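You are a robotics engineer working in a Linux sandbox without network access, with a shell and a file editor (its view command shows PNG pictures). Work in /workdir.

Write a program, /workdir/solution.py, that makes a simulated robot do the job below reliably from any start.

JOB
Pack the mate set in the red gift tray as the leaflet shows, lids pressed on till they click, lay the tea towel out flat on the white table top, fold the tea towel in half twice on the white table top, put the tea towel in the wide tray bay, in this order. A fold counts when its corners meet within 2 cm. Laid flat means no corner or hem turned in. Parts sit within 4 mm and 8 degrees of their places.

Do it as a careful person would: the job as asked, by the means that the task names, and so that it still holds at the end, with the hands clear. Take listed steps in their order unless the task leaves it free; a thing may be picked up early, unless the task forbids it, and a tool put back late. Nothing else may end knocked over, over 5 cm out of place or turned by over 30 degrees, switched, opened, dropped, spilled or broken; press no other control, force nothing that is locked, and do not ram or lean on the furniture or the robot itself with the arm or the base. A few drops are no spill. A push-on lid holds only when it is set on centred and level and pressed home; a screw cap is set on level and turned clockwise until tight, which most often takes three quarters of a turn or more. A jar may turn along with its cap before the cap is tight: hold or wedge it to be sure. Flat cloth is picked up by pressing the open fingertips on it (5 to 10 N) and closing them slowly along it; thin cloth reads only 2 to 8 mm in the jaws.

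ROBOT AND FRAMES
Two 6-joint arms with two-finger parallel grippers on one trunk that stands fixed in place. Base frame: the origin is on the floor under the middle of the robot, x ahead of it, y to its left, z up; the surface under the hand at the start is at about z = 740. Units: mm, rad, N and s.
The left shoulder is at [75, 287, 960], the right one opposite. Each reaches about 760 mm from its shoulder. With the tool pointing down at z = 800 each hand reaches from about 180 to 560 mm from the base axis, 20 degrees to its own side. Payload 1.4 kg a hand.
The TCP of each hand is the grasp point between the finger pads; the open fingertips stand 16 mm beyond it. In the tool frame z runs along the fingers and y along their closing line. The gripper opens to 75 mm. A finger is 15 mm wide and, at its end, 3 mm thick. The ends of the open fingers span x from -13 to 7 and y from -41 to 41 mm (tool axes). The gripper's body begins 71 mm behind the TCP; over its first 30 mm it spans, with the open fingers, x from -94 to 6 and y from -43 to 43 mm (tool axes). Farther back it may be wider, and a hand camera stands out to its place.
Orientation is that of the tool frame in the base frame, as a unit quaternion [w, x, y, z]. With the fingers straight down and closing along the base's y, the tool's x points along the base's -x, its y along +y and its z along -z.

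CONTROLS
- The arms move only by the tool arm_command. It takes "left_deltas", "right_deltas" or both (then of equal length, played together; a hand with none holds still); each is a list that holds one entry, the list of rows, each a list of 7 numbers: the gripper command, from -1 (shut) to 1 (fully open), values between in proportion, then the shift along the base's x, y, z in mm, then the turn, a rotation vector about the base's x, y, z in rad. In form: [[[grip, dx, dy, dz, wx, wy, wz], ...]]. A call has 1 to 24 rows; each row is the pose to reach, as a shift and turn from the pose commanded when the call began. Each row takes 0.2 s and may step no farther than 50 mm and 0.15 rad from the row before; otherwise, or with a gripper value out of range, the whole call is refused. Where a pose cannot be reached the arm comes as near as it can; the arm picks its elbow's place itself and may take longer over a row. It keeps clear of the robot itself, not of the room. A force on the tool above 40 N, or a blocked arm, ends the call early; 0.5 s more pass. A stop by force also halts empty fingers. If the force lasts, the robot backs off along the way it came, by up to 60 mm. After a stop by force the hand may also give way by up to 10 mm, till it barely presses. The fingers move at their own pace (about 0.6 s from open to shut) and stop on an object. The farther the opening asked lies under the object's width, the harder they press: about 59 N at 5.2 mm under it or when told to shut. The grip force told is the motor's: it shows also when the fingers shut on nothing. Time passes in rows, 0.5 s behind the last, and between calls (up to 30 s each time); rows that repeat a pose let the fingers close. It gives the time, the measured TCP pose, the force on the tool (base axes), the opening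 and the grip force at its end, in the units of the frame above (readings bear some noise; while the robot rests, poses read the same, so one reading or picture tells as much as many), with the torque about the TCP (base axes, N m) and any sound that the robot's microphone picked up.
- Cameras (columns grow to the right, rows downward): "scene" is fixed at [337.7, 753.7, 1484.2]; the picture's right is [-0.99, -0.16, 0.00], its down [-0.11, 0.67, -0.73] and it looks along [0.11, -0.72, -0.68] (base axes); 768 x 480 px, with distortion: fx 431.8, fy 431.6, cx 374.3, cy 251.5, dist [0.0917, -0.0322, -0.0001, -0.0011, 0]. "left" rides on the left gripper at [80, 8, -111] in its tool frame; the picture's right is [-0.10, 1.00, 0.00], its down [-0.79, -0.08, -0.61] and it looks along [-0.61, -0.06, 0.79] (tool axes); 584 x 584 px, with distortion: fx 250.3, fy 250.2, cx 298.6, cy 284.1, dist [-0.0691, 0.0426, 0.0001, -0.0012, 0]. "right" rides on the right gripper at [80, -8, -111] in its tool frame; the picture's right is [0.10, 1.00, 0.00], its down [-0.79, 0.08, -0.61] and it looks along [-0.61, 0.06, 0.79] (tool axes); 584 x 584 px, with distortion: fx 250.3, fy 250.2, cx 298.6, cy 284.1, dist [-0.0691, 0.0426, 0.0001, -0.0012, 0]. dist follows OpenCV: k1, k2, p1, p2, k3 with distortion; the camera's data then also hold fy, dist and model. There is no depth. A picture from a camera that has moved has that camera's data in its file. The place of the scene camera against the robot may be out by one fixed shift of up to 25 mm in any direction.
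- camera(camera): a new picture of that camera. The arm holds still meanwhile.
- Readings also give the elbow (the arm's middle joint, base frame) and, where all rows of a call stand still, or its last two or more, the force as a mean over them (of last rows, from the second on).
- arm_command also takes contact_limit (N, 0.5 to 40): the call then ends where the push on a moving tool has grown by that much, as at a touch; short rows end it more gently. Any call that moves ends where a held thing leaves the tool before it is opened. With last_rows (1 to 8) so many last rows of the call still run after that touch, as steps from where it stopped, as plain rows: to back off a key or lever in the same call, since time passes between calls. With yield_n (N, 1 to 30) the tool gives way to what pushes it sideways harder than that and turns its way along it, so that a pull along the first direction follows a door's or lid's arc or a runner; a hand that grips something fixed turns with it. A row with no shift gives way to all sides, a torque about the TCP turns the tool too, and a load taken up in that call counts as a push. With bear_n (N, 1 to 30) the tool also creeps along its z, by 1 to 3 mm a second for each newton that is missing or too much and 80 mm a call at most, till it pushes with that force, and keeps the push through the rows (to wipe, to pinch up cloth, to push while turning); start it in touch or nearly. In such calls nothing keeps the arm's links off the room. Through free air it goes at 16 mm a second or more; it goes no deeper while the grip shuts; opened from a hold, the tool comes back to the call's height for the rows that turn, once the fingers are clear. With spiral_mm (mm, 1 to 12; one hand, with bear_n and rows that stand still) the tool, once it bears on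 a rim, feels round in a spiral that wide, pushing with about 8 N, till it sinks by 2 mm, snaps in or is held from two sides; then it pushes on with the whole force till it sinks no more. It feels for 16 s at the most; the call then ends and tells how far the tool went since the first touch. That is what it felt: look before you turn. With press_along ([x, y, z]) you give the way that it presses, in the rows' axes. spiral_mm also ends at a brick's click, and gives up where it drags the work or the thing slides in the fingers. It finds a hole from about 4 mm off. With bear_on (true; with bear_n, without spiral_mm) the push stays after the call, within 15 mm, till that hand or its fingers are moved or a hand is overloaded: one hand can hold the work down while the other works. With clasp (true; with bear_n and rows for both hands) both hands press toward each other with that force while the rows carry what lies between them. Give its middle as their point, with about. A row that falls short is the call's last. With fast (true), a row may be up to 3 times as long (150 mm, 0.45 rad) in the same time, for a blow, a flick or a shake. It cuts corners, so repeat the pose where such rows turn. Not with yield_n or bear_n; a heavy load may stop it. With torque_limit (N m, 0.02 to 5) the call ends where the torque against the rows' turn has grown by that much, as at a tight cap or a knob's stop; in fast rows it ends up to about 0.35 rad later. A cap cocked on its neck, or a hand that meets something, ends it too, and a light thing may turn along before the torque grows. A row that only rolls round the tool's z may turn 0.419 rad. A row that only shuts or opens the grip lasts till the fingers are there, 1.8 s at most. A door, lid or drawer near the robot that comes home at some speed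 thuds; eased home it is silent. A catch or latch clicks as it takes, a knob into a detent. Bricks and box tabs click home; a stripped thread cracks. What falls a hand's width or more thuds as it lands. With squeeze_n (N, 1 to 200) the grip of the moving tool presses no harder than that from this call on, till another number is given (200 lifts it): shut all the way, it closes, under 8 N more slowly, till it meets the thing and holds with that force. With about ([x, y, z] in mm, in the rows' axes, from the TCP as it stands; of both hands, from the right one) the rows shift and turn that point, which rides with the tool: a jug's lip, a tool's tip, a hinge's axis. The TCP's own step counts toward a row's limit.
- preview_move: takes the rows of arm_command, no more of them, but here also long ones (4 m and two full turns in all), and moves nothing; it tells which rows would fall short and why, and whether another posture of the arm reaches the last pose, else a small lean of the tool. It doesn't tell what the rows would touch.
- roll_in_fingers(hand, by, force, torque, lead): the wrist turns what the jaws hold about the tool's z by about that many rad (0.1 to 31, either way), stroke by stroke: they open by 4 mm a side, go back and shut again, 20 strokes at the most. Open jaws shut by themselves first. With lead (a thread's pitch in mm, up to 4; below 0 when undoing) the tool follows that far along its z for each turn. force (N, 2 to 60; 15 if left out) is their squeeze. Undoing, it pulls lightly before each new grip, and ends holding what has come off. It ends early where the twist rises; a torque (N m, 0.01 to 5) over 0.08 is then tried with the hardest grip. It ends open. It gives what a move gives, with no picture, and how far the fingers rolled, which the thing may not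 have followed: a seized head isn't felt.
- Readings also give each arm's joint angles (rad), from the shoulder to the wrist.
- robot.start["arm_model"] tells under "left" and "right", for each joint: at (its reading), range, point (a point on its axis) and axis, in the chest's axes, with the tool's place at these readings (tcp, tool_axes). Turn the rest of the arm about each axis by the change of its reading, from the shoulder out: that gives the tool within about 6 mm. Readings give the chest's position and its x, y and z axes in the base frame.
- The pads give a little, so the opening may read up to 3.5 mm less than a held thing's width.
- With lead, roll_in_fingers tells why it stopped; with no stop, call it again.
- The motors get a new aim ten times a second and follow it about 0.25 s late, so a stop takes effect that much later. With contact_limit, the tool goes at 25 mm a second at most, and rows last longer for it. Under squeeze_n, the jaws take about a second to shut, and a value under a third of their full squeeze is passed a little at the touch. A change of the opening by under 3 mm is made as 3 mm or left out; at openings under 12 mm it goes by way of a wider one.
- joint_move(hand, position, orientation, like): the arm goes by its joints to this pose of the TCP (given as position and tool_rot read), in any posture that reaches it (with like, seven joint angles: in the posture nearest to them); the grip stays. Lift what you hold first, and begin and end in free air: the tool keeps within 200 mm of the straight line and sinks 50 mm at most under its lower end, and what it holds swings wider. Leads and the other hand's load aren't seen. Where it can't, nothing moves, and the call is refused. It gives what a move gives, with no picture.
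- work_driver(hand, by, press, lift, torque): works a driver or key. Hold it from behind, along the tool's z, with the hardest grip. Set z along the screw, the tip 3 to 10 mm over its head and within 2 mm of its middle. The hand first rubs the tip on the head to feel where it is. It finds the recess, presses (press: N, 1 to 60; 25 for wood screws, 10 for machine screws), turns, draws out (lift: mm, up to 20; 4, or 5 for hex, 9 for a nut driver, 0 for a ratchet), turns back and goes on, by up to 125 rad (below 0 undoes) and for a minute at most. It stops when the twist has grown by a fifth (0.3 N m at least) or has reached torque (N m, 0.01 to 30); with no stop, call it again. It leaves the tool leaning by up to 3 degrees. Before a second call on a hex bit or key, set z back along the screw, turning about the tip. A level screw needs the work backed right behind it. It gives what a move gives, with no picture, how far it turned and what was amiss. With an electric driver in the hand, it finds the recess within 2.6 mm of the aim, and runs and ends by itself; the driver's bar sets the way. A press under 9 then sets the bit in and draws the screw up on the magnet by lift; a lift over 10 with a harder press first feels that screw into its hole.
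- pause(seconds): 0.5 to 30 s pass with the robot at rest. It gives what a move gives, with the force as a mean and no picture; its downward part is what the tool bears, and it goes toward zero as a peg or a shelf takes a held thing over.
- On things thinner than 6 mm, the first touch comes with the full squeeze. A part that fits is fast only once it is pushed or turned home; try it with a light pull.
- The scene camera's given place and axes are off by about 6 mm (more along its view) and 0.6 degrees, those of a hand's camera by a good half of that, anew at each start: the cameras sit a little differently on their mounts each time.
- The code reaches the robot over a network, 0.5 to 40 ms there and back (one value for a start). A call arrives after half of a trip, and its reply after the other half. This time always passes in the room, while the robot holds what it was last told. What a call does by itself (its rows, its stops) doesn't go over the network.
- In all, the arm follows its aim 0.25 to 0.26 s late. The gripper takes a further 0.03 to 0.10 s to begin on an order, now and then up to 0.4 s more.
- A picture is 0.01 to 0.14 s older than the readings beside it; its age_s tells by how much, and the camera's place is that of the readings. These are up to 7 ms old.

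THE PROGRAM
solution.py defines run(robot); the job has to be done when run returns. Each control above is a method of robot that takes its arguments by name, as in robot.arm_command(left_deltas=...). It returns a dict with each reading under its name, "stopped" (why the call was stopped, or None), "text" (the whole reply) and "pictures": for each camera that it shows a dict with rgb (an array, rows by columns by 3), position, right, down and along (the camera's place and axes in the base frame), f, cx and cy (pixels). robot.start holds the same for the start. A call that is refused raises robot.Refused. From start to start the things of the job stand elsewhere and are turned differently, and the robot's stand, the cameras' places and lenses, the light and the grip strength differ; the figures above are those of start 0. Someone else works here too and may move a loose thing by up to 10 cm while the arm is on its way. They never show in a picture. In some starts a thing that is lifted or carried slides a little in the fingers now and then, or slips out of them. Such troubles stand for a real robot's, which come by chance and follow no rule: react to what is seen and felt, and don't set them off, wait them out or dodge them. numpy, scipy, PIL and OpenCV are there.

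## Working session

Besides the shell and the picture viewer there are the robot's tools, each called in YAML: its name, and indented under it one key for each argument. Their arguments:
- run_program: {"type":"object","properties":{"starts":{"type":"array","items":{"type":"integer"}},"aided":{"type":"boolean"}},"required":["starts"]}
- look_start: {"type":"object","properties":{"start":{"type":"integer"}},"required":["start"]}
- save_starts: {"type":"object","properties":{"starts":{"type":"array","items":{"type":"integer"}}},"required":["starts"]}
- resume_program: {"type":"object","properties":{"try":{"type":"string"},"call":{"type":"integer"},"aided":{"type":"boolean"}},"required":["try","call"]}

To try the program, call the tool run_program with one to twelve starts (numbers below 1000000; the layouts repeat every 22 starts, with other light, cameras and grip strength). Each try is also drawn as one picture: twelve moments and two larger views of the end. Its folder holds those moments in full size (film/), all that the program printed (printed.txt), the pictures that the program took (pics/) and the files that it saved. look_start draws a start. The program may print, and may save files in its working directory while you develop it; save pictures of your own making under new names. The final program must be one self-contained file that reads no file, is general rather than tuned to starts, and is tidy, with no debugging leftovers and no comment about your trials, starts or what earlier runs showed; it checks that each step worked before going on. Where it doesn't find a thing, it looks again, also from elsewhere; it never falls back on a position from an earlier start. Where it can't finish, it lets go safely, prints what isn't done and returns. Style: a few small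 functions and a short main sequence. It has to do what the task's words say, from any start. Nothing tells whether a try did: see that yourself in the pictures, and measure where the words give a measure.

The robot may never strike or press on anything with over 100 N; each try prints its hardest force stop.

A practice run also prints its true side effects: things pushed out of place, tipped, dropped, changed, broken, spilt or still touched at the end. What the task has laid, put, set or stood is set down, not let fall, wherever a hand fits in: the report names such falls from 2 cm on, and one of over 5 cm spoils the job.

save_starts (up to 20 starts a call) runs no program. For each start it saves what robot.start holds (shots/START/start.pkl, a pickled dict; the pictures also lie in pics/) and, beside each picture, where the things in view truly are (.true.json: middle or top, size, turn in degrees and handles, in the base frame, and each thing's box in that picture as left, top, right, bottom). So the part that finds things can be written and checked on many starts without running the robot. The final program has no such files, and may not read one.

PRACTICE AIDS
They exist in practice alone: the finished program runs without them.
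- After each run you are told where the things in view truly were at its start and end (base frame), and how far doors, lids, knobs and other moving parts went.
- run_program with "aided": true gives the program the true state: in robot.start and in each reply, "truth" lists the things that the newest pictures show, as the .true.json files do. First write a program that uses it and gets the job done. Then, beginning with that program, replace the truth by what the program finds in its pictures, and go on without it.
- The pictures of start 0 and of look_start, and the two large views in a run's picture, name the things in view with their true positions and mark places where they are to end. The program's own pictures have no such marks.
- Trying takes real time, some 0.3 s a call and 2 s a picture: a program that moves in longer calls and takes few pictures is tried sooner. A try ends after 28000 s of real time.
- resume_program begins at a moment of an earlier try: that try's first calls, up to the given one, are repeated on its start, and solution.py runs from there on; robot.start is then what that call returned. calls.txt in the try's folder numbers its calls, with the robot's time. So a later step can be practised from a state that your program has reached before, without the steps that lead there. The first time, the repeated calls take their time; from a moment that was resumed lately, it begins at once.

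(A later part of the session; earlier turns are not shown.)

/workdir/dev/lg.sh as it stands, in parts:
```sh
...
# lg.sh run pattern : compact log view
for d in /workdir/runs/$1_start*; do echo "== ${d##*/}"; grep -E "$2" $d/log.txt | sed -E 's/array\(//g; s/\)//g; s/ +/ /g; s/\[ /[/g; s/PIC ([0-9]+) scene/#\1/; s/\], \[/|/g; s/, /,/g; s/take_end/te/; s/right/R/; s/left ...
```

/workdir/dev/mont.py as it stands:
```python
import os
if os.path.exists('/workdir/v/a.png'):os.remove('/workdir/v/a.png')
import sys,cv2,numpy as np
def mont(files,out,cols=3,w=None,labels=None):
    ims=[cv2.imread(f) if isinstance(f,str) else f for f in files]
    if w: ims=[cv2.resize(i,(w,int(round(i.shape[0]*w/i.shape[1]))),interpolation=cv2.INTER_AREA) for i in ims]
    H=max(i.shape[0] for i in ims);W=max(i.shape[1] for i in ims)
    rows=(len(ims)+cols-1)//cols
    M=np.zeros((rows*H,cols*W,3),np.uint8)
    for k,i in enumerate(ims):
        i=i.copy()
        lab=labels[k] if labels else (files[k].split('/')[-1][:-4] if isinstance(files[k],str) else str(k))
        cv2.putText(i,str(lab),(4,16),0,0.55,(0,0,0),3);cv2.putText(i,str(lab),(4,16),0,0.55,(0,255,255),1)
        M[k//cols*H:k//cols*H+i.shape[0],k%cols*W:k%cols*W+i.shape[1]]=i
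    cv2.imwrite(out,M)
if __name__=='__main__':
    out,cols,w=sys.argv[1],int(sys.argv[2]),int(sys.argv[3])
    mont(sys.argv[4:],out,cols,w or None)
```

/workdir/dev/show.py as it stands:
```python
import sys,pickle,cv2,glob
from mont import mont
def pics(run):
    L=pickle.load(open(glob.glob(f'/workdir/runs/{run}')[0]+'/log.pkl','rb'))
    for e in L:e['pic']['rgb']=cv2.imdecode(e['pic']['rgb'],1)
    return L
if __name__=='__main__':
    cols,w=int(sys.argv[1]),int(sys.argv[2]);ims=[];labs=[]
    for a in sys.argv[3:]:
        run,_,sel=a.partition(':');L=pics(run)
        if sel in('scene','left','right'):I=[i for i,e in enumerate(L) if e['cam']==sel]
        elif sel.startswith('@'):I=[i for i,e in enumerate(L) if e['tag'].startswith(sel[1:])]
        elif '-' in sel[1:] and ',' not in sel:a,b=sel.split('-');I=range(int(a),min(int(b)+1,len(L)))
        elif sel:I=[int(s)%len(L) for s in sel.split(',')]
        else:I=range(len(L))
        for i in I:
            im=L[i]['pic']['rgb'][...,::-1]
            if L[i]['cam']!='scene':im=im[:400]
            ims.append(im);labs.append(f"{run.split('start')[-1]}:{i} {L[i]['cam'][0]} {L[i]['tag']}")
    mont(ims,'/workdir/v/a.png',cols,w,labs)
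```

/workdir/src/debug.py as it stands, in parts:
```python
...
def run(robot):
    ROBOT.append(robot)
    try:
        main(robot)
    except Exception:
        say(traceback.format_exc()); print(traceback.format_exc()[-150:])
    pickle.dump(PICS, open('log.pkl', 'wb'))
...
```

View /workdir/v/b.png

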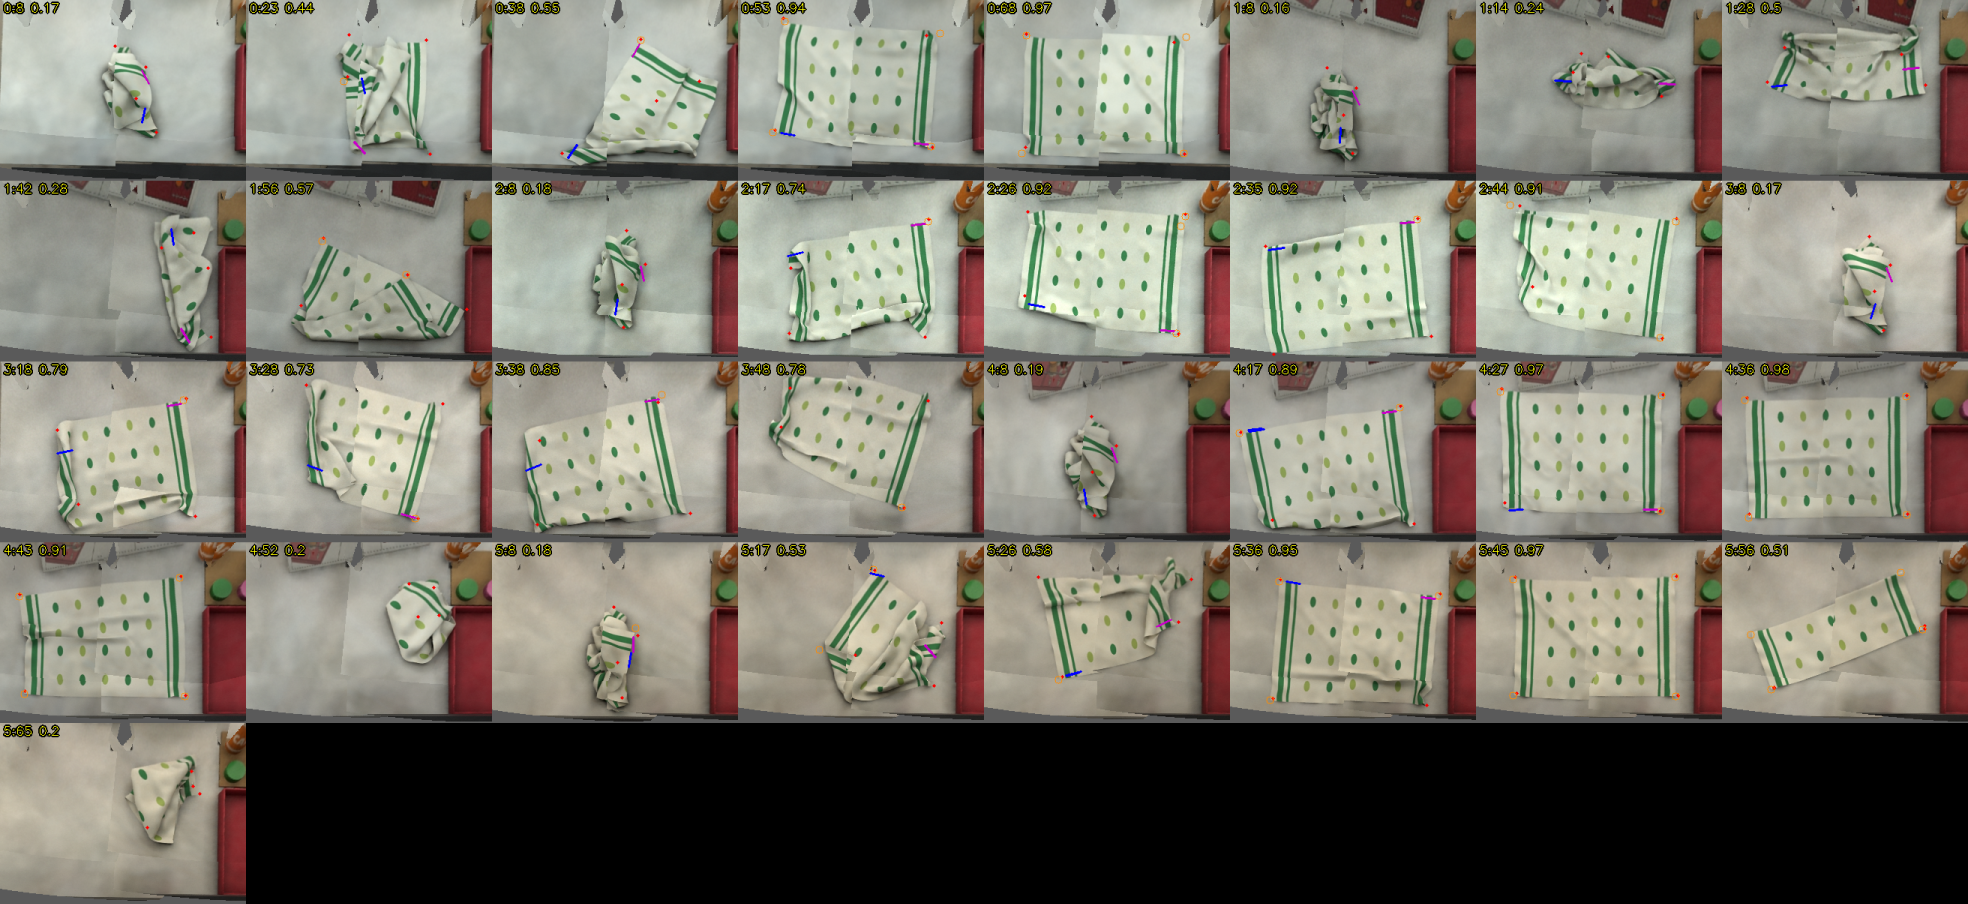

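View /workdir/v/a.png

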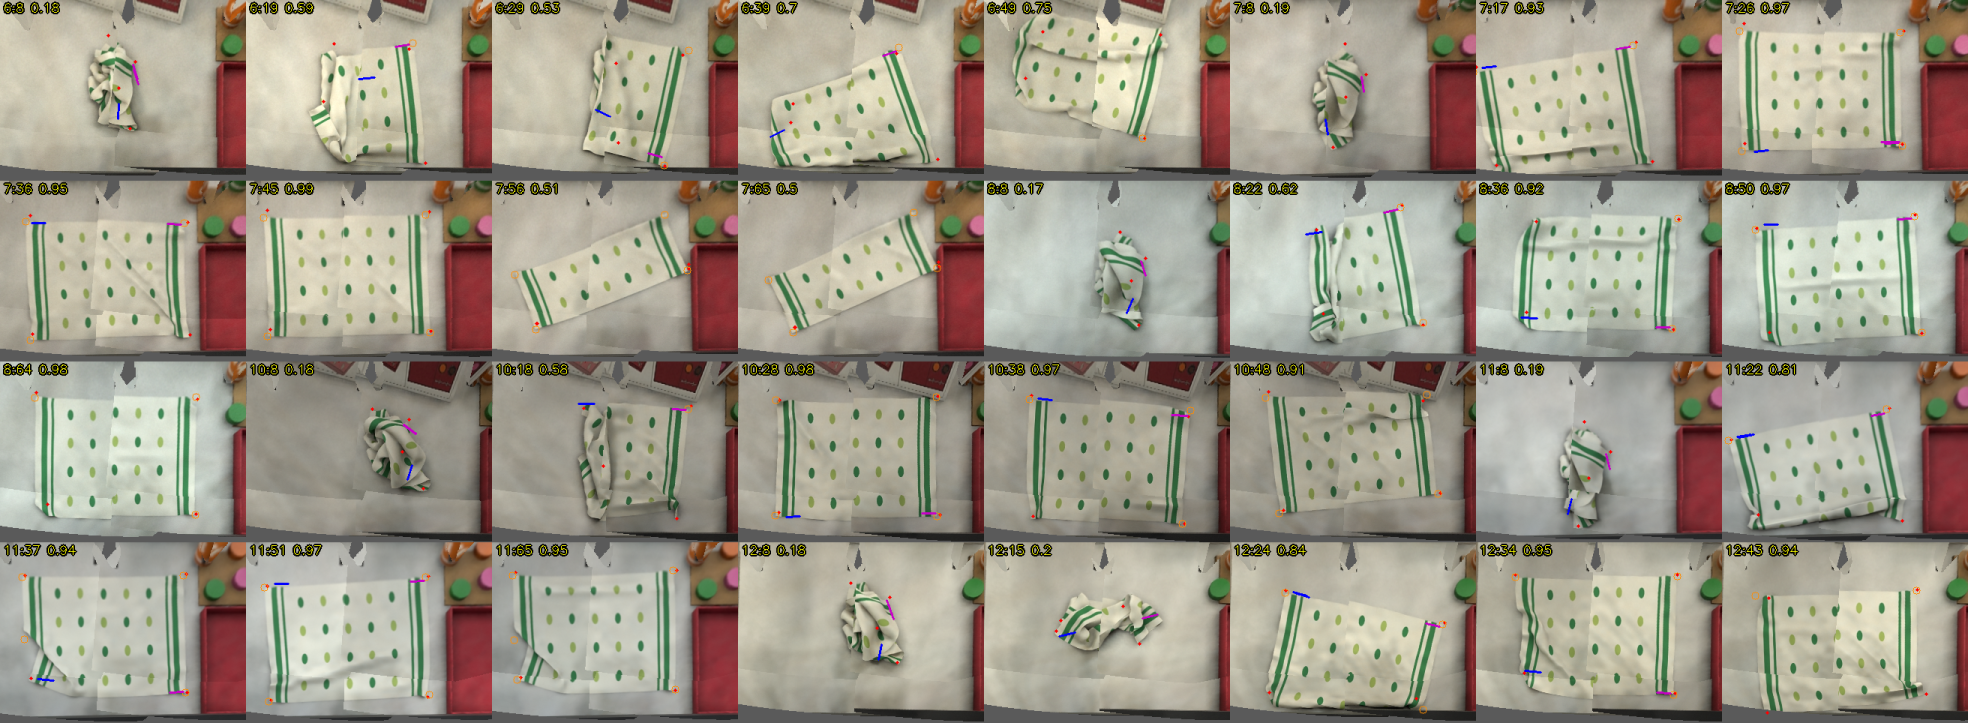

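```bash
cd /workdir/dev; python3 - <<'E'
from show import *
import numpy as np
ims=[];labs=[]
for run,sel in(('024_start11',(29,64)),):
    L=pics(run)
    for i,e in enumerate(L):
        if e['cam']=='scene' and sel[0]-4<=i<=sel[1]:
            im=e['pic']['rgb'][...,::-1];ims.append(im[40:400,180:600]);labs.append(f"{i} {e['tag']}")
mont(ims,'../v/a.png',8,245,labs)
E
grep -E "scene" ../runs/024_start11/log.txt | sed 's/, /,/g' | tail -27 | cut -c1-120
```

```text
PIC 20 scene way [[482,471,741],[527,-1,741],[233,16,795],[248,409,752]] 0.75 795.0
PIC 21 scene lay [[450,482,741],[528,14,741],[212,14,775],[225,407,742]] 0.77 775.0
PIC 29 scene hang [[406,409,1153],[388,18,1134],[355,-27,832],[365,434,842]] 0.14 1175.0
PIC 30 scene shaken 60 [[459,410,1171],[427,20,1152],[455,-16,857],[508,397,872]] 0.13 1192.0
PIC 31 scene way [[220,407,1098],[208,14,1071],[172,-32,781],[170,430,785]] 0.16 1118.0
PIC 32 scene way [[247,407,1069],[234,12,1053],[215,-36,765],[231,424,769]] 0.14 1092.0
PIC 33 scene way [[306,406,1035],[294,12,1022],[225,-34,742],[276,409,743]] 0.24 1061.0
PIC 34 scene way [[435,407,936],[418,10,923],[223,-33,747],[264,424,743]] 0.54 961.0
PIC 35 scene way [[520,407,833],[504,10,821],[222,-33,747],[264,424,743]] 0.77 859.0
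PIC 36 scene lay [[567,402,741],[552,0,741],[222,-33,747],[264,424,743]] 0.9 769.0
PIC 43 scene hang [[444,431,879],[437,-25,868],[394,21,1146],[396,405,1136]] 0.16 1181.0
PIC 44 scene shaken 60 [[482,428,877],[480,-14,876],[419,22,1153],[448,405,1145]] 0.13 1188.0
PIC 45 scene way [[627,428,823],[606,-31,818],[588,21,1092],[592,401,1087]] 0.12 1129.0
PIC 46 scene way [[594,424,782],[591,-29,780],[567,19,1056],[565,400,1049]] 0.12 1093.0
PIC 47 scene way [[548,439,741],[571,-30,743],[448,19,938],[438,405,925]] 0.33 969.0
PIC 48 scene way [[548,439,741],[568,-28,742],[325,13,825],[318,402,825]] 0.66 857.0
PIC 49 scene way [[544,443,741],[567,-29,742],[245,13,770],[236,403,760]] 0.87 790.0
PIC 50 scene lay [[529,453,741],[565,-23,743],[220,15,747],[212,408,743]] 0.92 767.0
PIC 57 scene hang [[396,399,1156],[395,21,1134],[369,-15,829],[369,447,842]] 0.12 1165.0
PIC 58 scene shaken 60 [[454,400,1165],[445,21,1147],[459,-11,847],[483,438,859]] 0.13 1178.0
PIC 59 scene way [[211,395,1098],[210,17,1072],[186,-18,776],[168,440,786]] 0.12 1107.0
PIC 60 scene way [[238,394,1074],[235,15,1051],[229,-22,757],[214,439,766]] 0.12 1086.0
PIC 61 scene way [[298,396,1041],[297,14,1021],[226,-22,741],[268,429,741]] 0.2 1057.0
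PIC 62 scene way [[428,396,942],[423,12,922],[227,-21,742],[266,432,743]] 0.51 958.0
PIC 63 scene way [[509,395,839],[506,13,822],[228,-21,742],[266,432,743]] 0.74 857.0
PIC 64 scene lay [[563,396,751],[561,2,741],[228,-21,742],[266,432,743]] 0.88 766.0
    four = spread(b); scene('flat')
```

View /workdir/v/a.png

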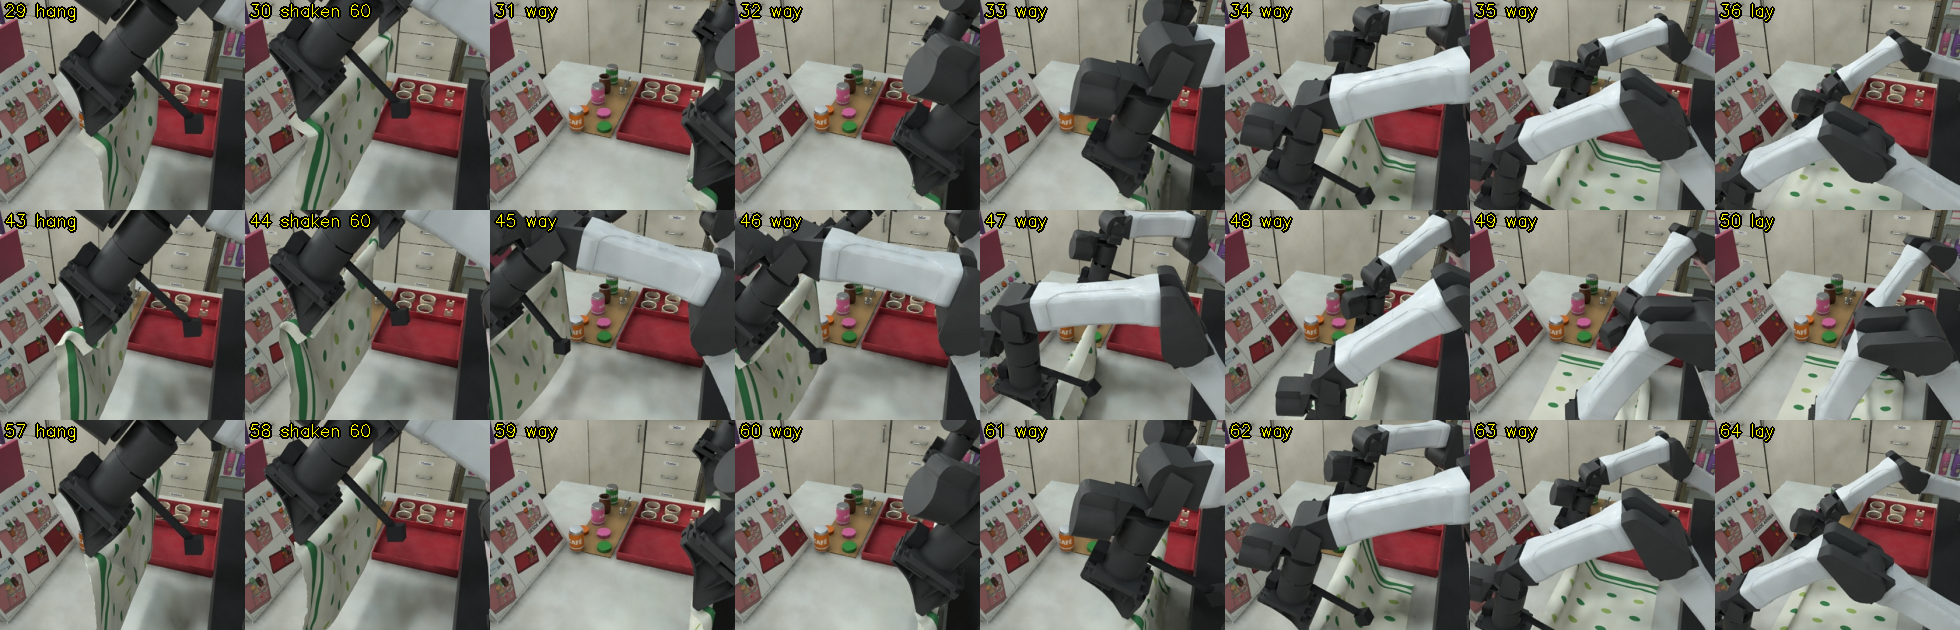

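```bash
cd /workdir/dev; python3 - <<'E'
import re,numpy as np
for s in (0,2,3,4,5,6,7,8,10,12):
    print('==',s)
    out=[];prev=''
    for l in open(f'../runs/024_start{s}/log.txt'):
        m=re.match(r'PIC (\d+) (\w+) (hang|shaken \d+|T overview) (\[\[.*\]\])',l)
        if m and not(m[3]==prev=='T overview'):
            c=np.array(eval(m[4]));d=lambda i,j:int(np.linalg.norm(c[i]-c[j]))
            out.append(f"{chr(10) if m[3][0]=='T' else ''}{m[1]}{m[3][0]} {d(0,1)} {d(2,3)}|{d(0,3)} {d(1,2)}")
        if m:prev=m[3]
    print('; '.join(out[3:]))
E
```

```text
== 0
16s 188 309|187 353; 
23T 226 331|125 335; 29h 386 104|294 145; 30s 385 106|295 145; 31s 392 102|294 156; 
38T 405 137|316 210; 44h 397 448|336 316; 45s 399 442|337 316; 46s 397 427|337 317; 
53T 423 465|328 327; 59h 438 398|277 267; 60s 439 396|277 266; 61s 436 398|277 270; 
68T 432 466|334 331
== 2

17T 430 399|192 344; 23h 367 419|289 320; 24s 367 427|290 320; 
26T 463 465|246 351; 32h 465 387|188 236; 33s 446 383|187 230; 
35T 455 465|317 347; 41h 383 458|300 332; 42s 382 451|297 334; 
44T 462 409|239 354
== 3
16s 394 340|181 284; 
18T 388 344|226 347; 24h 380 332|253 312; 25s 380 337|255 313; 26s 379 322|248 312; 
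28T 406 329|249 344; 34h 404 420|101 312; 35s 415 421|101 312; 36s 422 420|115 311; 
38T 366 450|247 338; 44h 414 423|133 316; 45s 414 428|137 318; 46s 412 416|130 319; 
48T 406 432|118 321
== 4

17T 475 415|272 346; 24h 391 458|310 304; 25s 388 457|304 304; 
27T 472 456|336 341; 33h 460 403|277 277; 34s 438 405|281 279; 
36T 469 466|341 348
== 5

17T 248 247|255 185; 23h 411 363|294 111; 24s 413 363|300 103; 
26T 449 375|300 133; 33h 458 389|272 250; 34s 465 386|272 268; 
36T 470 452|351 330; 42h 397 462|320 316; 43s 397 454|321 317; 
45T 473 472|342 351
== 6
17s 244 298|220 344; 
19T 220 350|171 338; 25h 219 165|205 325; 26s 211 158|208 325; 27s 225 208|220 323; 
29T 195 152|234 329; 35h 422 394|101 208; 36s 425 394|98 209; 37s 438 402|108 213; 
39T 337 444|57 332; 45h 414 400|121 295; 46s 414 394|133 295; 47s 415 382|113 294; 
49T 344 391|146 306
== 7

17T 472 457|293 353; 23h 404 460|345 306; 24s 397 460|344 318; 
26T 469 462|351 332; 33h 456 371|247 233; 34s 455 372|249 238; 
36T 461 463|348 330; 42h 402 456|345 307; 43s 400 453|344 299; 
45T 474 472|350 349
== 8

22T 262 295|247 356; 28h 366 431|309 314; 29s 364 436|309 315; 
36T 418 432|267 322; 42h 456 376|217 277; 43s 454 375|216 276; 
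50T 465 447|306 349; 56h 404 430|304 310; 57s 411 422|304 310; 
64T 472 436|328 337
== 10
16s 255 264|226 339; 
18T 314 265|177 331; 24h 395 460|330 331; 25s 395 459|331 330; 26s 393 430|326 330; 
28T 465 474|331 349; 34h 454 387|303 257; 35s 455 386|302 257; 36s 440 385|300 261; 
38T 465 444|353 314; 44h 399 458|344 290; 45s 398 457|344 289; 46s 399 440|343 285; 
48T 452 463|349 275
== 12

24T 475 431|302 237; 31h 387 459|297 317; 32s 386 458|300 316; 
34T 475 445|290 347; 40h 462 400|215 262; 41s 462 403|213 273; 
43T 437 468|336 307
```

```bash
cd /workdir/dev; python3 zk.py 8 024_start8:3 024_start0:1 024_start0:3 024_start12:3 024_start4:3 024_start10:1 024_start7:1; cp ../v/a.png ../v/b.png; python3 - <<'E'
from show import *
ims=[];labs=[]
for run,I in(('024_start8',(28,29,42,56,57)),('024_start0',(44,46,59,61)),('024_start10',(24,34,44))):
    L=pics(run)
    for i in I:
        e=L[i];im=e['pic']['rgb'][...,::-1];ims.append(im[40:400,180:600]);labs.append(f"{run[9:]} {i} {e['tag']}")
mont(ims,'../v/a.png',6,320,labs)
E
```

```text
(no output)
```

View /workdir/v/b.png

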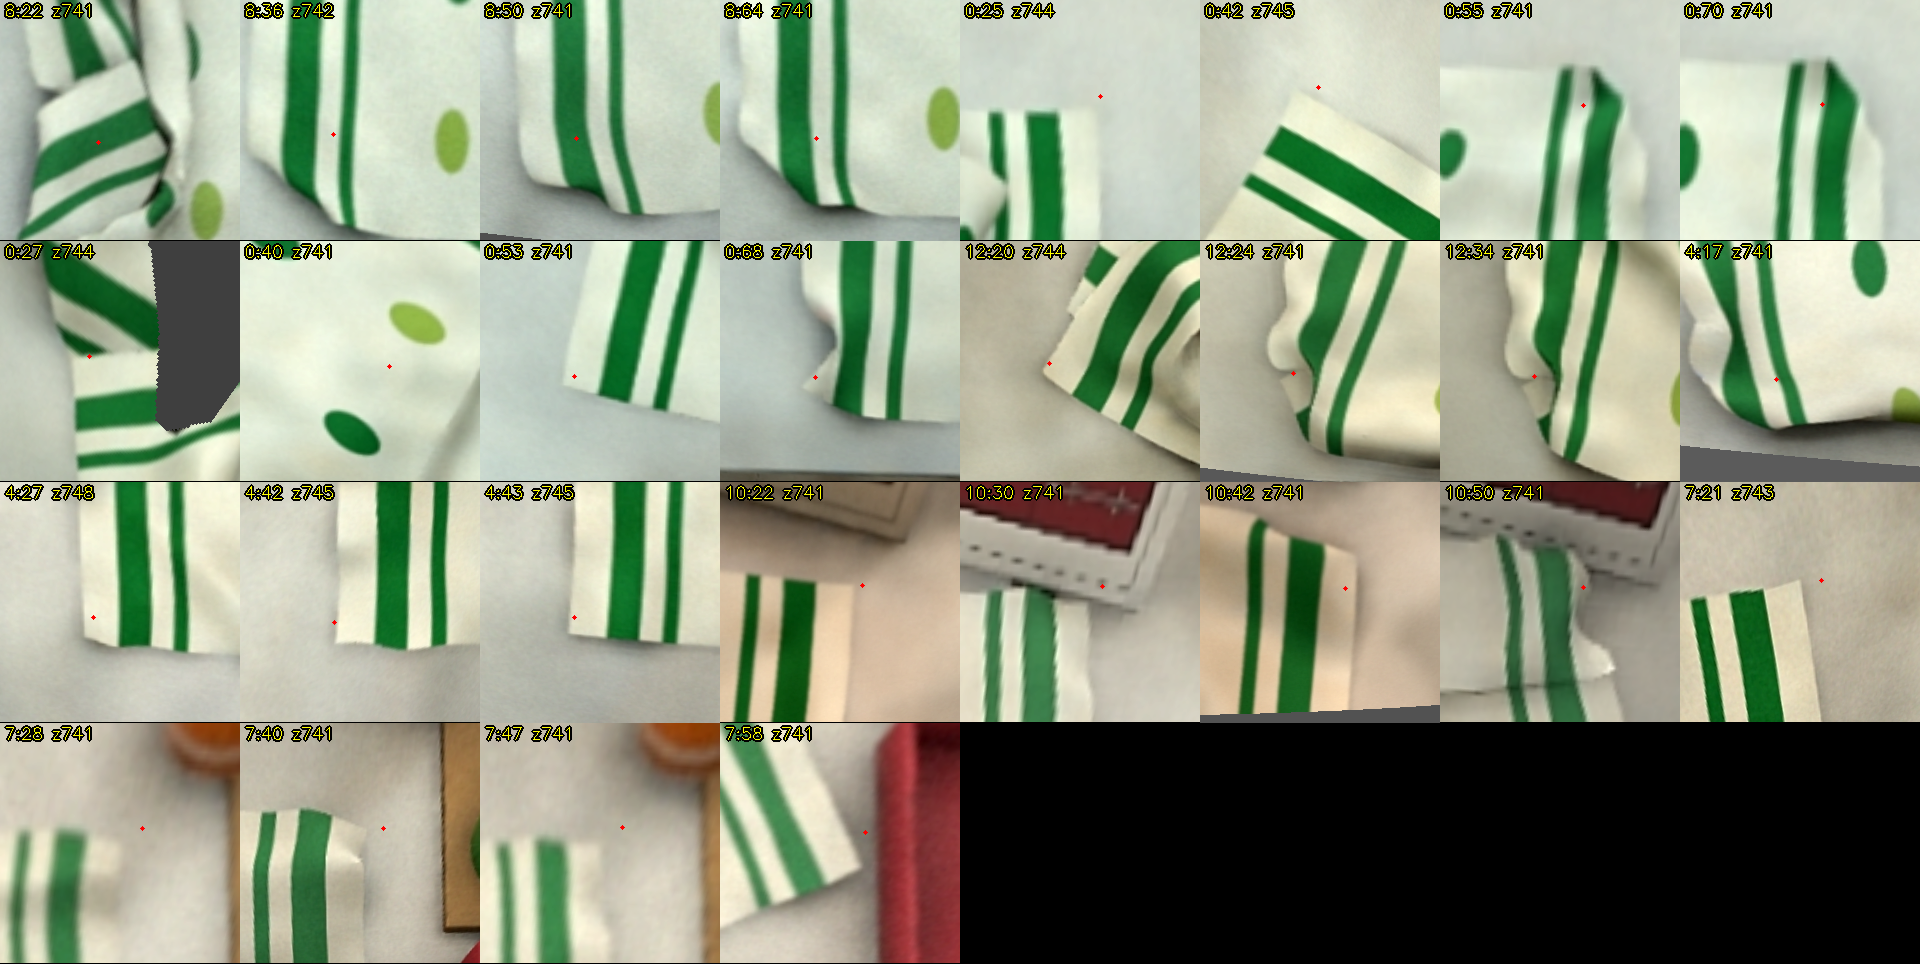

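View /workdir/v/a.png

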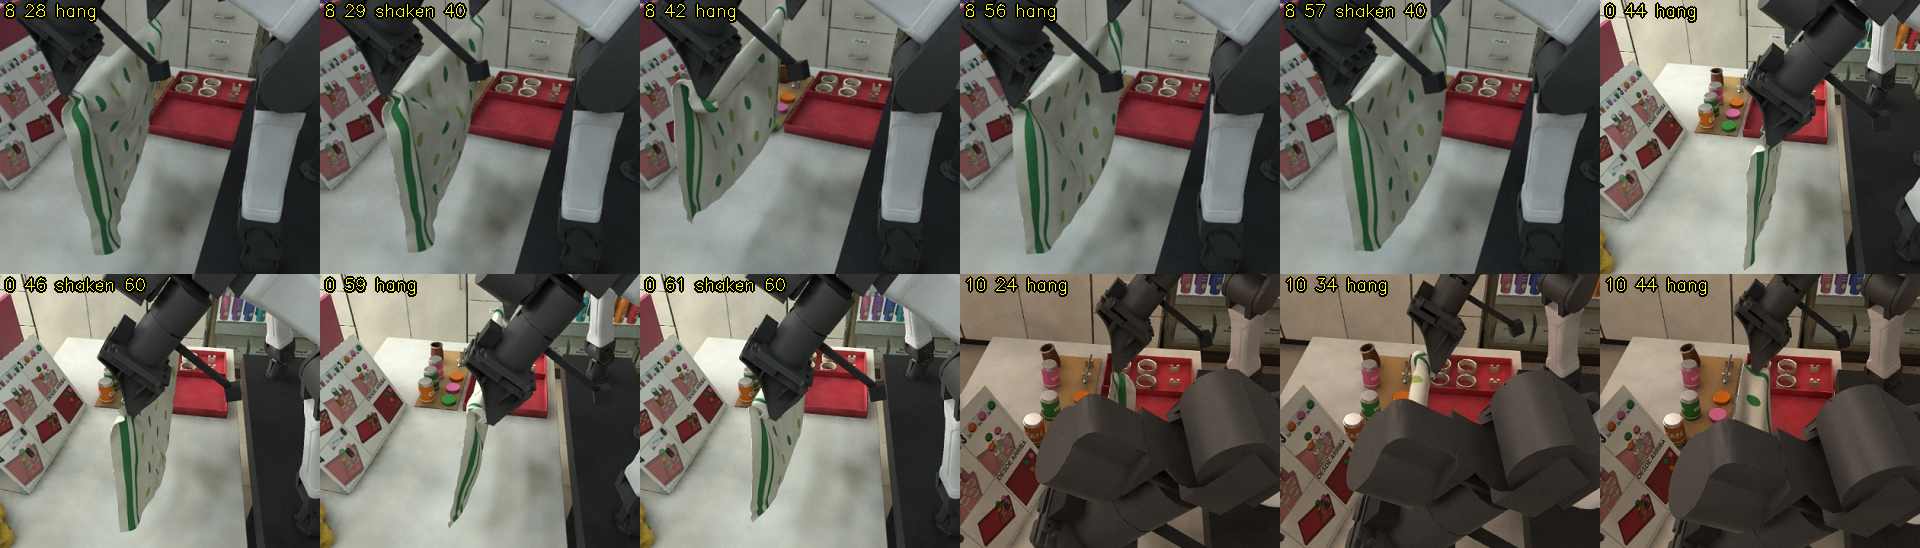

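```bash
cd /workdir; grep -n -i -E "variant|V\[|squeeze|V = |V.update" src/x[5-9].py src/x10.py src/hands_old.py | cut -c1-220 | head -40; sed -n 1,30p src/x7.py | cut -c1-260
```

```text
src/x5.py:44:    variant = int(ct[1] // 50) % 2; inset = (8, 20)[variant]; say('variant', variant)
src/x5.py:53:    p = a_l - 84 * ex - (5, 16)[variant] * ey; g = a_r - 84 * ex + (5, 16)[variant] * ey
src/x5.py:61:    p = (p + g) / 2 - (10, 22)[variant] * ey; FR = upright(R, [p], heading(ex))
src/x6.py:46:    V = [(26, 30, 7, 0), (38, 56, 12, 0), (12, 44, 7, 10), (14, 50, 7, 25)]; V = V[N % 4:] + V[:N % 4]; got = []
src/x6.py:48:        inset, gap, push, roll = V[k] if k < 4 else V[int(np.argmax(got))]; TAG[0] = 'T fold1 corner'
src/x7.py:10:    V = {403.8: 0, 405.6: 1, 407.4: 2}[round(robot.start['time_s'], 1)]
src/x10.py:3:V = dict(shut=0, squeeze=10, lays=4)
src/x10.py:17:        u, v = unit(at(c[[1, 0, 3, 2][k] if LONG01 else [3, 2, 1, 0][k]] - c[k], 0)), at(c[[3, 2, 1, 0][k] if LONG01 else [1, 0, 3, 2][k]] - c[k], 0)
src/x10.py:54:        g = np.r_[np.linspace(40, 12, 6), [V['shut']] * 6]; play(rows([(-(44 - k) * .38, -(44 - k) * .25) for k in np.maximum(g, 12)]), {R: g}, squeeze_n=V['squeeze'])
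src/x10.py:63:    b = fresh(robot); N = [0, 1, 2, 3, 4, 5, 6, 7, 8, 10, 11, 12].index(start_no()); V['shut'] = 4 * (N % 2); say('variant', V)

def soft_frame(arm, point, yaw):
    return level_frame(arm, point, yaw, 20)
def find(b, a, guess, yaw, stacked=False):
    TAG[0] = 'T corner'
    c = corner_near(corners_in(look_down(b, a, placed(guess, [50, 40, 0]), facing(yaw)), stacked), guess[0], 50)
    say('find', a.name, c and c[0], guess[0]); return c or guess
def main(robot):
    b = restore(robot); L, R = b.left, b.right
    V = {403.8: 0, 405.6: 1, 407.4: 2}[round(robot.start['time_s'], 1)]
    far = {R: (np.array([575., -46, 742]), about(2, np.radians(95))), L: (np.array([514., 421, 742]), about(2, np.radians(-85)) @ about(0, np.pi))}
    park(L)
    def grab(a, c, tag):
        spot, yaw, gap = [((28, 8), 0, 38), ((28, 10), 0, 44), ((22, 22), 45 * a.side * np.sign(c[1][0, 1]), 38)][V]
        for k in range(3):
            c = find(b, a, c, 0); p = placed(c, [spot[0] + 4 * k, spot[1] + 3 * k, 0]); f = soft_frame(a, p, yaw + wrap(heading(c[1][:, 1]), 180))
            ok = pinch(a, p, f, gap + 5 * k); say('GRAB', tag, a.name, k, p, round(yaw_of(f)), a.opening); TAG[0] = 'T pinched'; View(a)
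            if ok: return p, f
            release([a])
        raise Trouble('no grip')
    F = {}
    for a in (R, L): F[a] = facing(yaw_of(grab(a, far[a], 'far')[1]))
    sides = stretch(b, F); scene('hang'); TAG[0] = 'T hang'; View(L); View(R)
    for way in ([(430, 1110), (570, 1100), (570, 1100)], [(550, 1045), (NEAR_EDGE + 45, 775), (NEAR_EDGE + 14, 750)]):
        sweep({a: [[x, y, z] for x, z in way] for a, y in sides.items()}, F, 25)
    scene('lay'); TAG[0] = 'T laid'; View(L); View(R)
    if V == 1:
        play({a: [tip_at(at(tips(a), TABLE + z), a.frame) for z in (5, 2, 2, 2)] for a in F}, pushes=[0, 2, 3, 3])
        play({a: [a.pose()] * 8 for a in F}, {a: np.linspace(6, 50, 8) for a in F}, 3)
    else:
```

```bash
cd /workdir; for s in 1 3 5 7 10 12 2 8; do echo -n "s$s: "; grep -E "^held|^stretch" runs/018_start$s/log.txt | sed -E 's/held \[\(//; s/\)\]//; s/, /\//g; s/stretch ([0-9]+) ([0-9]+)/./' | tr '\n' ' ' | sed 's/\. //g' | cut -c1-260; echo; done; for s in 4 5 7; do echo "== $s"; grep -E "RESULT|MID|Error|left the tool|meet" runs/024_start$s/log.txt | sed 's/, /,/g; s/  */ /g' | cut -c1-200; done
```

```text
s1: 13.4/8.4 11.9/6.9 4.2/0.3 3.7/1.0 4.2/2.5 10.6/0.1 26.0/0.1 31.9/0.0 3.5/2.1 3.3/1.1 3.3/2.5 4.8/7.6 4.2/4.7 

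s3: 4.3/16.1 4.1/0.1 35.3/0.0 36.0/0.0 4.1/1.4 4.3/2.4 3.6/0.5 3.1/1.1 4.1/1.2 4.1/0.6 4.3/2.0 4.1/0.6 3.6/1.1 4.3/1.6 4.3/2.4 13.7/8.9 

s5: 13.2/9.6 4.0/0.0 10.0/8.4 3.8/0.2 3.2/1.1 4.4/0.4 6.8/8.7 3.6/0.6 3.8/0.2 4.0/2.3 6.0/11.1 4.6/6.5 

s7: 7.0/12.2 4.3/0.6 3.5/0.6 2.4/47.0 4.1/1.6 4.9/0.3 3.5/1.6 4.9/6.3 31.6/0.2 27.3/0.1 0.5/0.1 4.3/1.3 5.1/1.2 4.3/3.1 23.0/0.1 27.8/0.0 26.2/0.0 

s10: 13.2/12.7 19.1/0.0 35.1/0.0 34.0/0.2 5.4/12.2 3.3/0.8 3.3/0.9 3.8/0.6 10.4/9.1 3.5/1.5 3.3/1.0 4.0/1.2 3.8/1.4 4.3/0.3 4.4/0.2 

s12: 12.8/9.4 4.0/1.0 4.4/3.0 13.6/9.0 4.0/0.2 4.8/19.6 4.0/0.1 4.4/2.2 13.6/8.0 3.2/0.8 3.6/2.4 3.2/1.7 

s2: 4.2/6.6 2.8/12.4 2.8/8.8 2.4/12.7 2.2/11.6 2.4/9.1 1.8/32.3 1.8/22.2 2.4/12.8)/(2.0/7.6 2.2/11.8 2.2/29.7 

s8: 4.2/16.6 2.6/48.9 13.8/14.9 2.2/14.1 2.6/14.2 1.9/22.1 2.6/8.4 1.9/36.7 2.6/14.5)/(2.2/11.7 2.2/20.4 3.2/12.6 

== 4
 t150.9 r346 l n10 [460.3 445.5 759.8] e [0.5 0.2 1.9] [ 0.2 0.1 -0.1] F [0.3 0.5 0.3] op 24.7 stopped in row 3 (left hand): the held thing left the tool; the commanded pose is now the measured one
 >> ['stopped in row 3 (left hand): the held thing left the tool; the commanded pose is now the measured one']
MID [array([383.8, -0.3,742. ]),array([372.9,425.6,742. ])]
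 t303.3 r682 r n11 [383.8 -0.3 757.6] e [1.3 1.8 1.6] [ 0.1 -0. -0.1] F [-0.4 0.4 0.3] op 30.5 stopped in row 3 (right hand): the held thing left the tool; the commanded pose is now the measured one
 t303.3 r682 l n11 [372.9 425.6 759.7] e [-2.6 1.1 1. ] [ 0.7 1.1 -0.2] F [-0.6 0.5 1. ] op 30.0 stopped in row 3 (right hand): the held thing left the tool; the commanded pose is now the measured one
 >> ['stopped in row 3 (right hand): the held thing left the tool; the commanded pose is now the measured one']
 t305.2 r686 r n8 [383.8 -0.3 757.6] e [-0.5 1.5 1.6] [0.4 0. 0.4] F [-0.5 -0.1 0.7] op 15.6 stopped in row 3 (right hand): the held thing left the tool; the commanded pose is now the measured one
 t305.2 r686 l n8 [372.9 425.6 759.7] e [-2.8 2.7 1.2] [ 0.7 0.8 -0.7] F [1.1 0.9 1.6] op 15.4 stopped in row 3 (right hand): the held thing left the tool; the commanded pose is now the measured one
 >> ['stopped in row 3 (right hand): the held thing left the tool; the commanded pose is now the measured one']
RESULT fold1 [282. 14. -4.] [349. 13. -4.] [-53. 472. -2.] [ 14. 471. -2.] 767.0
 >> ['left hand out of reach,approached as far as the arm can: row 3 (row 3: the arm would meet the other arm; shor']
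 >> ['left hand out of reach,approached as far as the arm can: row 1 (row 1: the arm would meet the other arm; shor']
 >> ['left hand out of reach,approached as far as the arm can: row 1 (row 1: the arm would meet the other arm; shor']
 >> ['left hand out of reach,approached as far as the arm can: row 1 (row 1: the arm would meet the other arm; shor']
 >> ['left hand out of reach,approached as far as the arm can: row 2 (row 2: the arm would meet the other arm; shor']
 >> ['left hand out of reach,approached as far as the arm can: row 1 (row 1: the arm would meet the other arm; shor']
 >> ['left hand out of reach,approached as far as the arm can: row 1 (row 1: the arm would meet the other arm; shor']
 >> ['left hand out of reach,approached as far as the arm can: row 1 (row 1: the arm would meet the other arm; shor']
 >> ['left hand out of reach,approached as far as the arm can: row 2 (row 2: the arm would meet the other arm; shor']
MID2 72 16 [443. 224.7 746. ] 5.419799797751523 1.9 0.0 [[-7.0,-10.0],[-4.0,-1.0],[2.0,15.0],[4.0,-17.0]]
RESULT fold2 [-4. 63. 0.] [11. 72. -4.] [-97. -26. -4.] [-82. -17. -8.] 790.0
MID3 0.0 38.3
RESULT pinched [[-47,21,-3],[50,47,1],[39,-25,5],[-43,-42,-3]]
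RESULT bayhang [[-47,21,-3],[50,47,1],[39,-25,5],[-43,-42,-3]]
RESULT bay [[-47,21,-3],[50,47,1],[39,-25,5],[-43,-42,-3]] 790.0 [177.1 194.3 -1. ]
== 5
 t258.3 r808 l n5 [272.7 258.1 770.1] e [-0.6 -0.7 0. ] [0.1 0.2 0.2] F [-0.1 0.6 -1.6] op 0.0 stopped in row 5 (left hand): the held thing left the tool; the commanded pose is now the measured one
 >> ['stopped in row 5 (left hand): the held thing left the tool; the commanded pose is now the measured one']
MID [array([381.8,-44.2,742. ]),array([376.9,384.3,742. ])]
 t410.8 r1113 r n11 [381.8 -44.2 756.9] e [-0.9 0.2 1.5] [ 0.1 0.2 -0.1] F [0.6 1. 1.1] op 26.0 stopped in row 4 (left hand): the held thing left the tool; the commanded pose is now the measured one
 t410.8 r1113 l n11 [376.9 384.3 756.1] e [-4.7 0.1 1.3] [ 0.2 1.1 -0.2] F [-0.8 -0.2 1.7] op 26.0 stopped in row 4 (left hand): the held thing left the tool; the commanded pose is now the measured on
 >> ['stopped in row 4 (left hand): the held thing left the tool; the commanded pose is now the measured one']
RESULT fold1 [-1. 1. -2.] [10. 0. -7.] [-182. 442. 1.] [-171. 441. -4.] 758.0
 >> ['left hand out of reach,approached as far as the arm can: row 4 (row 4: the arm would meet the other arm; shor']
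 >> ['left hand out of reach,approached as far as the arm can: row 1 (row 1: the arm would meet the other arm; shor']
 >> ['left hand out of reach,approached as far as the arm can: row 2 (row 2: the arm would meet the other arm; shor']
 >> ['left hand out of reach,approached as far as the arm can: row 2 (row 2: the arm would meet the other arm; shor']
 >> ['left hand out of reach,approached as far as the arm can: row 1 (row 1: the arm would meet the other arm; shor','right hand out of reach,approached as far as the arm can: row 1 (row 1: the arm wo
 >> ['left hand out of reach,approached as far as the arm can: row 1 (row 1: the arm would meet the other arm; shor']
MID2 62 12 [391.2 191. 746. ] 19.793985463824924 2.0 0.0 [[-9.0,-39.0],[2.0,-3.0],[-9.0,0.0],[-8.0,-40.0]]
RESULT fold2 [-122. 133. -29.] [-65. -23. -3.] [-100. 153. 0.] [-43. -3. 26.] 796.0
 >> ["right hand out of reach,approached as far as the arm can: row 6 (row 6: the arm would meet the robot's body; "]
 >> ["right hand out of reach,approached as far as the arm can: row 1 (row 1: the arm would meet the robot's body; "]
 >> ["right hand out of reach,approached as far as the arm can: row 1 (row 1: the arm would meet the robot's body; "]
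 >> ["right hand out of reach,approached as far as the arm can: row 1 (row 1: the arm would meet the robot's body; "]
 >> ["right hand out of reach,approached as far as the arm can: row 1 (row 1: the arm would meet the robot's body; "]
MID3 0.0 38.5
RESULT pinched [[-97,104,-8],[3,-49,-8],[68,-26,-5],[25,-29,21]]
RESULT bayhang [[-97,104,-8],[3,-49,-8],[68,-26,-5],[25,-29,21]]
RESULT bay [[-97,104,-8],[3,-49,-8],[68,-26,-5],[25,-29,21]] 796.0 [139.7 234. 4. ]
== 7
 t208.7 r469 r n5 [238. 20.9 772.4] e [ 0.6 -0.9 0.8] [0.1 0. 0.1] F [ 0.1 0.2 -0.5] op 0.0 stopped in row 5 (right hand): the held thing left the tool; the commanded pose is now the measured one
 >> ['stopped in row 5 (right hand): the held thing left the tool; the commanded pose is now the measured one']
MID [array([391.3, 9.2,742. ]),array([377. ,435.4,742. ])]
 t359.8 r758 r n11 [391.3 9.2 758.5] e [-0. -1.4 1.5] [-0.7 0.2 -0.2] F [0.7 0.7 1.7] op 18.9 stopped in row 5 (left hand): the held thing left the tool; the commanded pose is now the measured one
 t359.8 r758 l n11 [377. 435.4 755.8] e [-5.1 -0.5 0.8] [ 0.1 1.1 -0. ] F [ 0.3 -0.8 0.7] op 18.6 stopped in row 5 (left hand): the held thing left the tool; the commanded pose is now the measured one
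 >> ['stopped in row 5 (left hand): the held thing left the tool; the commanded pose is now the measured one']
RESULT fold1 [ 0. 3. -1.] [14. 1. -9.] [-174. 446. 2.] [-160. 444. -6.] 759.0
 >> ['left hand out of reach,approached as far as the arm can: row 4 (row 4: the arm would meet the other arm; shor']
 >> ['left hand out of reach,approached as far as the arm can: row 1 (row 1: the arm would meet the other arm; shor']
 >> ['left hand out of reach,approached as far as the arm can: row 1 (row 1: the arm would meet the other arm; shor']
 >> ['left hand out of reach,approached as far as the arm can: row 1 (row 1: the arm would meet the other arm; shor']
 >> ['left hand out of reach,approached as far as the arm can: row 1 (row 1: the arm would meet the other arm; shor']
 >> ['left hand out of reach,approached as far as the arm can: row 2 (row 2: the arm would meet the other arm; shor']
 >> ['left hand out of reach,approached as far as the arm can: row 1 (row 1: the arm would meet the other arm; shor']
 >> ['right hand out of reach,approached as far as the arm can: row 1 (row 1: the arm would meet the other arm; sho']
MID2 62 12 [394.8 207.4 746. ] 20.358957771680963 0.0 0.0 [[-10.0,-35.0],[7.0,-11.0],[7.0,-12.0],[-10.0,-34.0]]
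RESULT fold2 [ 0. 2. -1.] [14. 2. -9.] [-191. 422. 2.] [-177. 422. -6.] 758.0
 >> ["right hand out of reach,approached as far as the arm can: row 6 (row 6: the arm would meet the robot's body; "]
 >> ["right hand out of reach,approached as far as the arm can: row 1 (row 1: the arm would meet the robot's body; "]
 >> ["right hand out of reach,approached as far as the arm can: row 1 (row 1: the arm would meet the robot's body; "]
 >> ["right hand out of reach,approached as far as the arm can: row 1 (row 1: the arm would meet the robot's body; "]
 >> ["right hand out of reach,approached as far as the arm can: row 1 (row 1: the arm would meet the robot's body; "]
 >> ["right hand out of reach,approached as far as the arm can: row 1 (row 1: the arm would meet the robot's body; "]
MID3 0.0 41.9
RESULT pinched [[-92,212,-2],[99,-210,-4],[85,-212,6],[-92,210,0]]
RESULT bayhang [[-92,212,-2],[99,-210,-4],[85,-212,6],[-92,210,0]]
RESULT bay [[-92,212,-2],[99,-210,-4],[85,-212,6],[-92,210,0]] 758.0 [ 7.9 336. -0.5]
```

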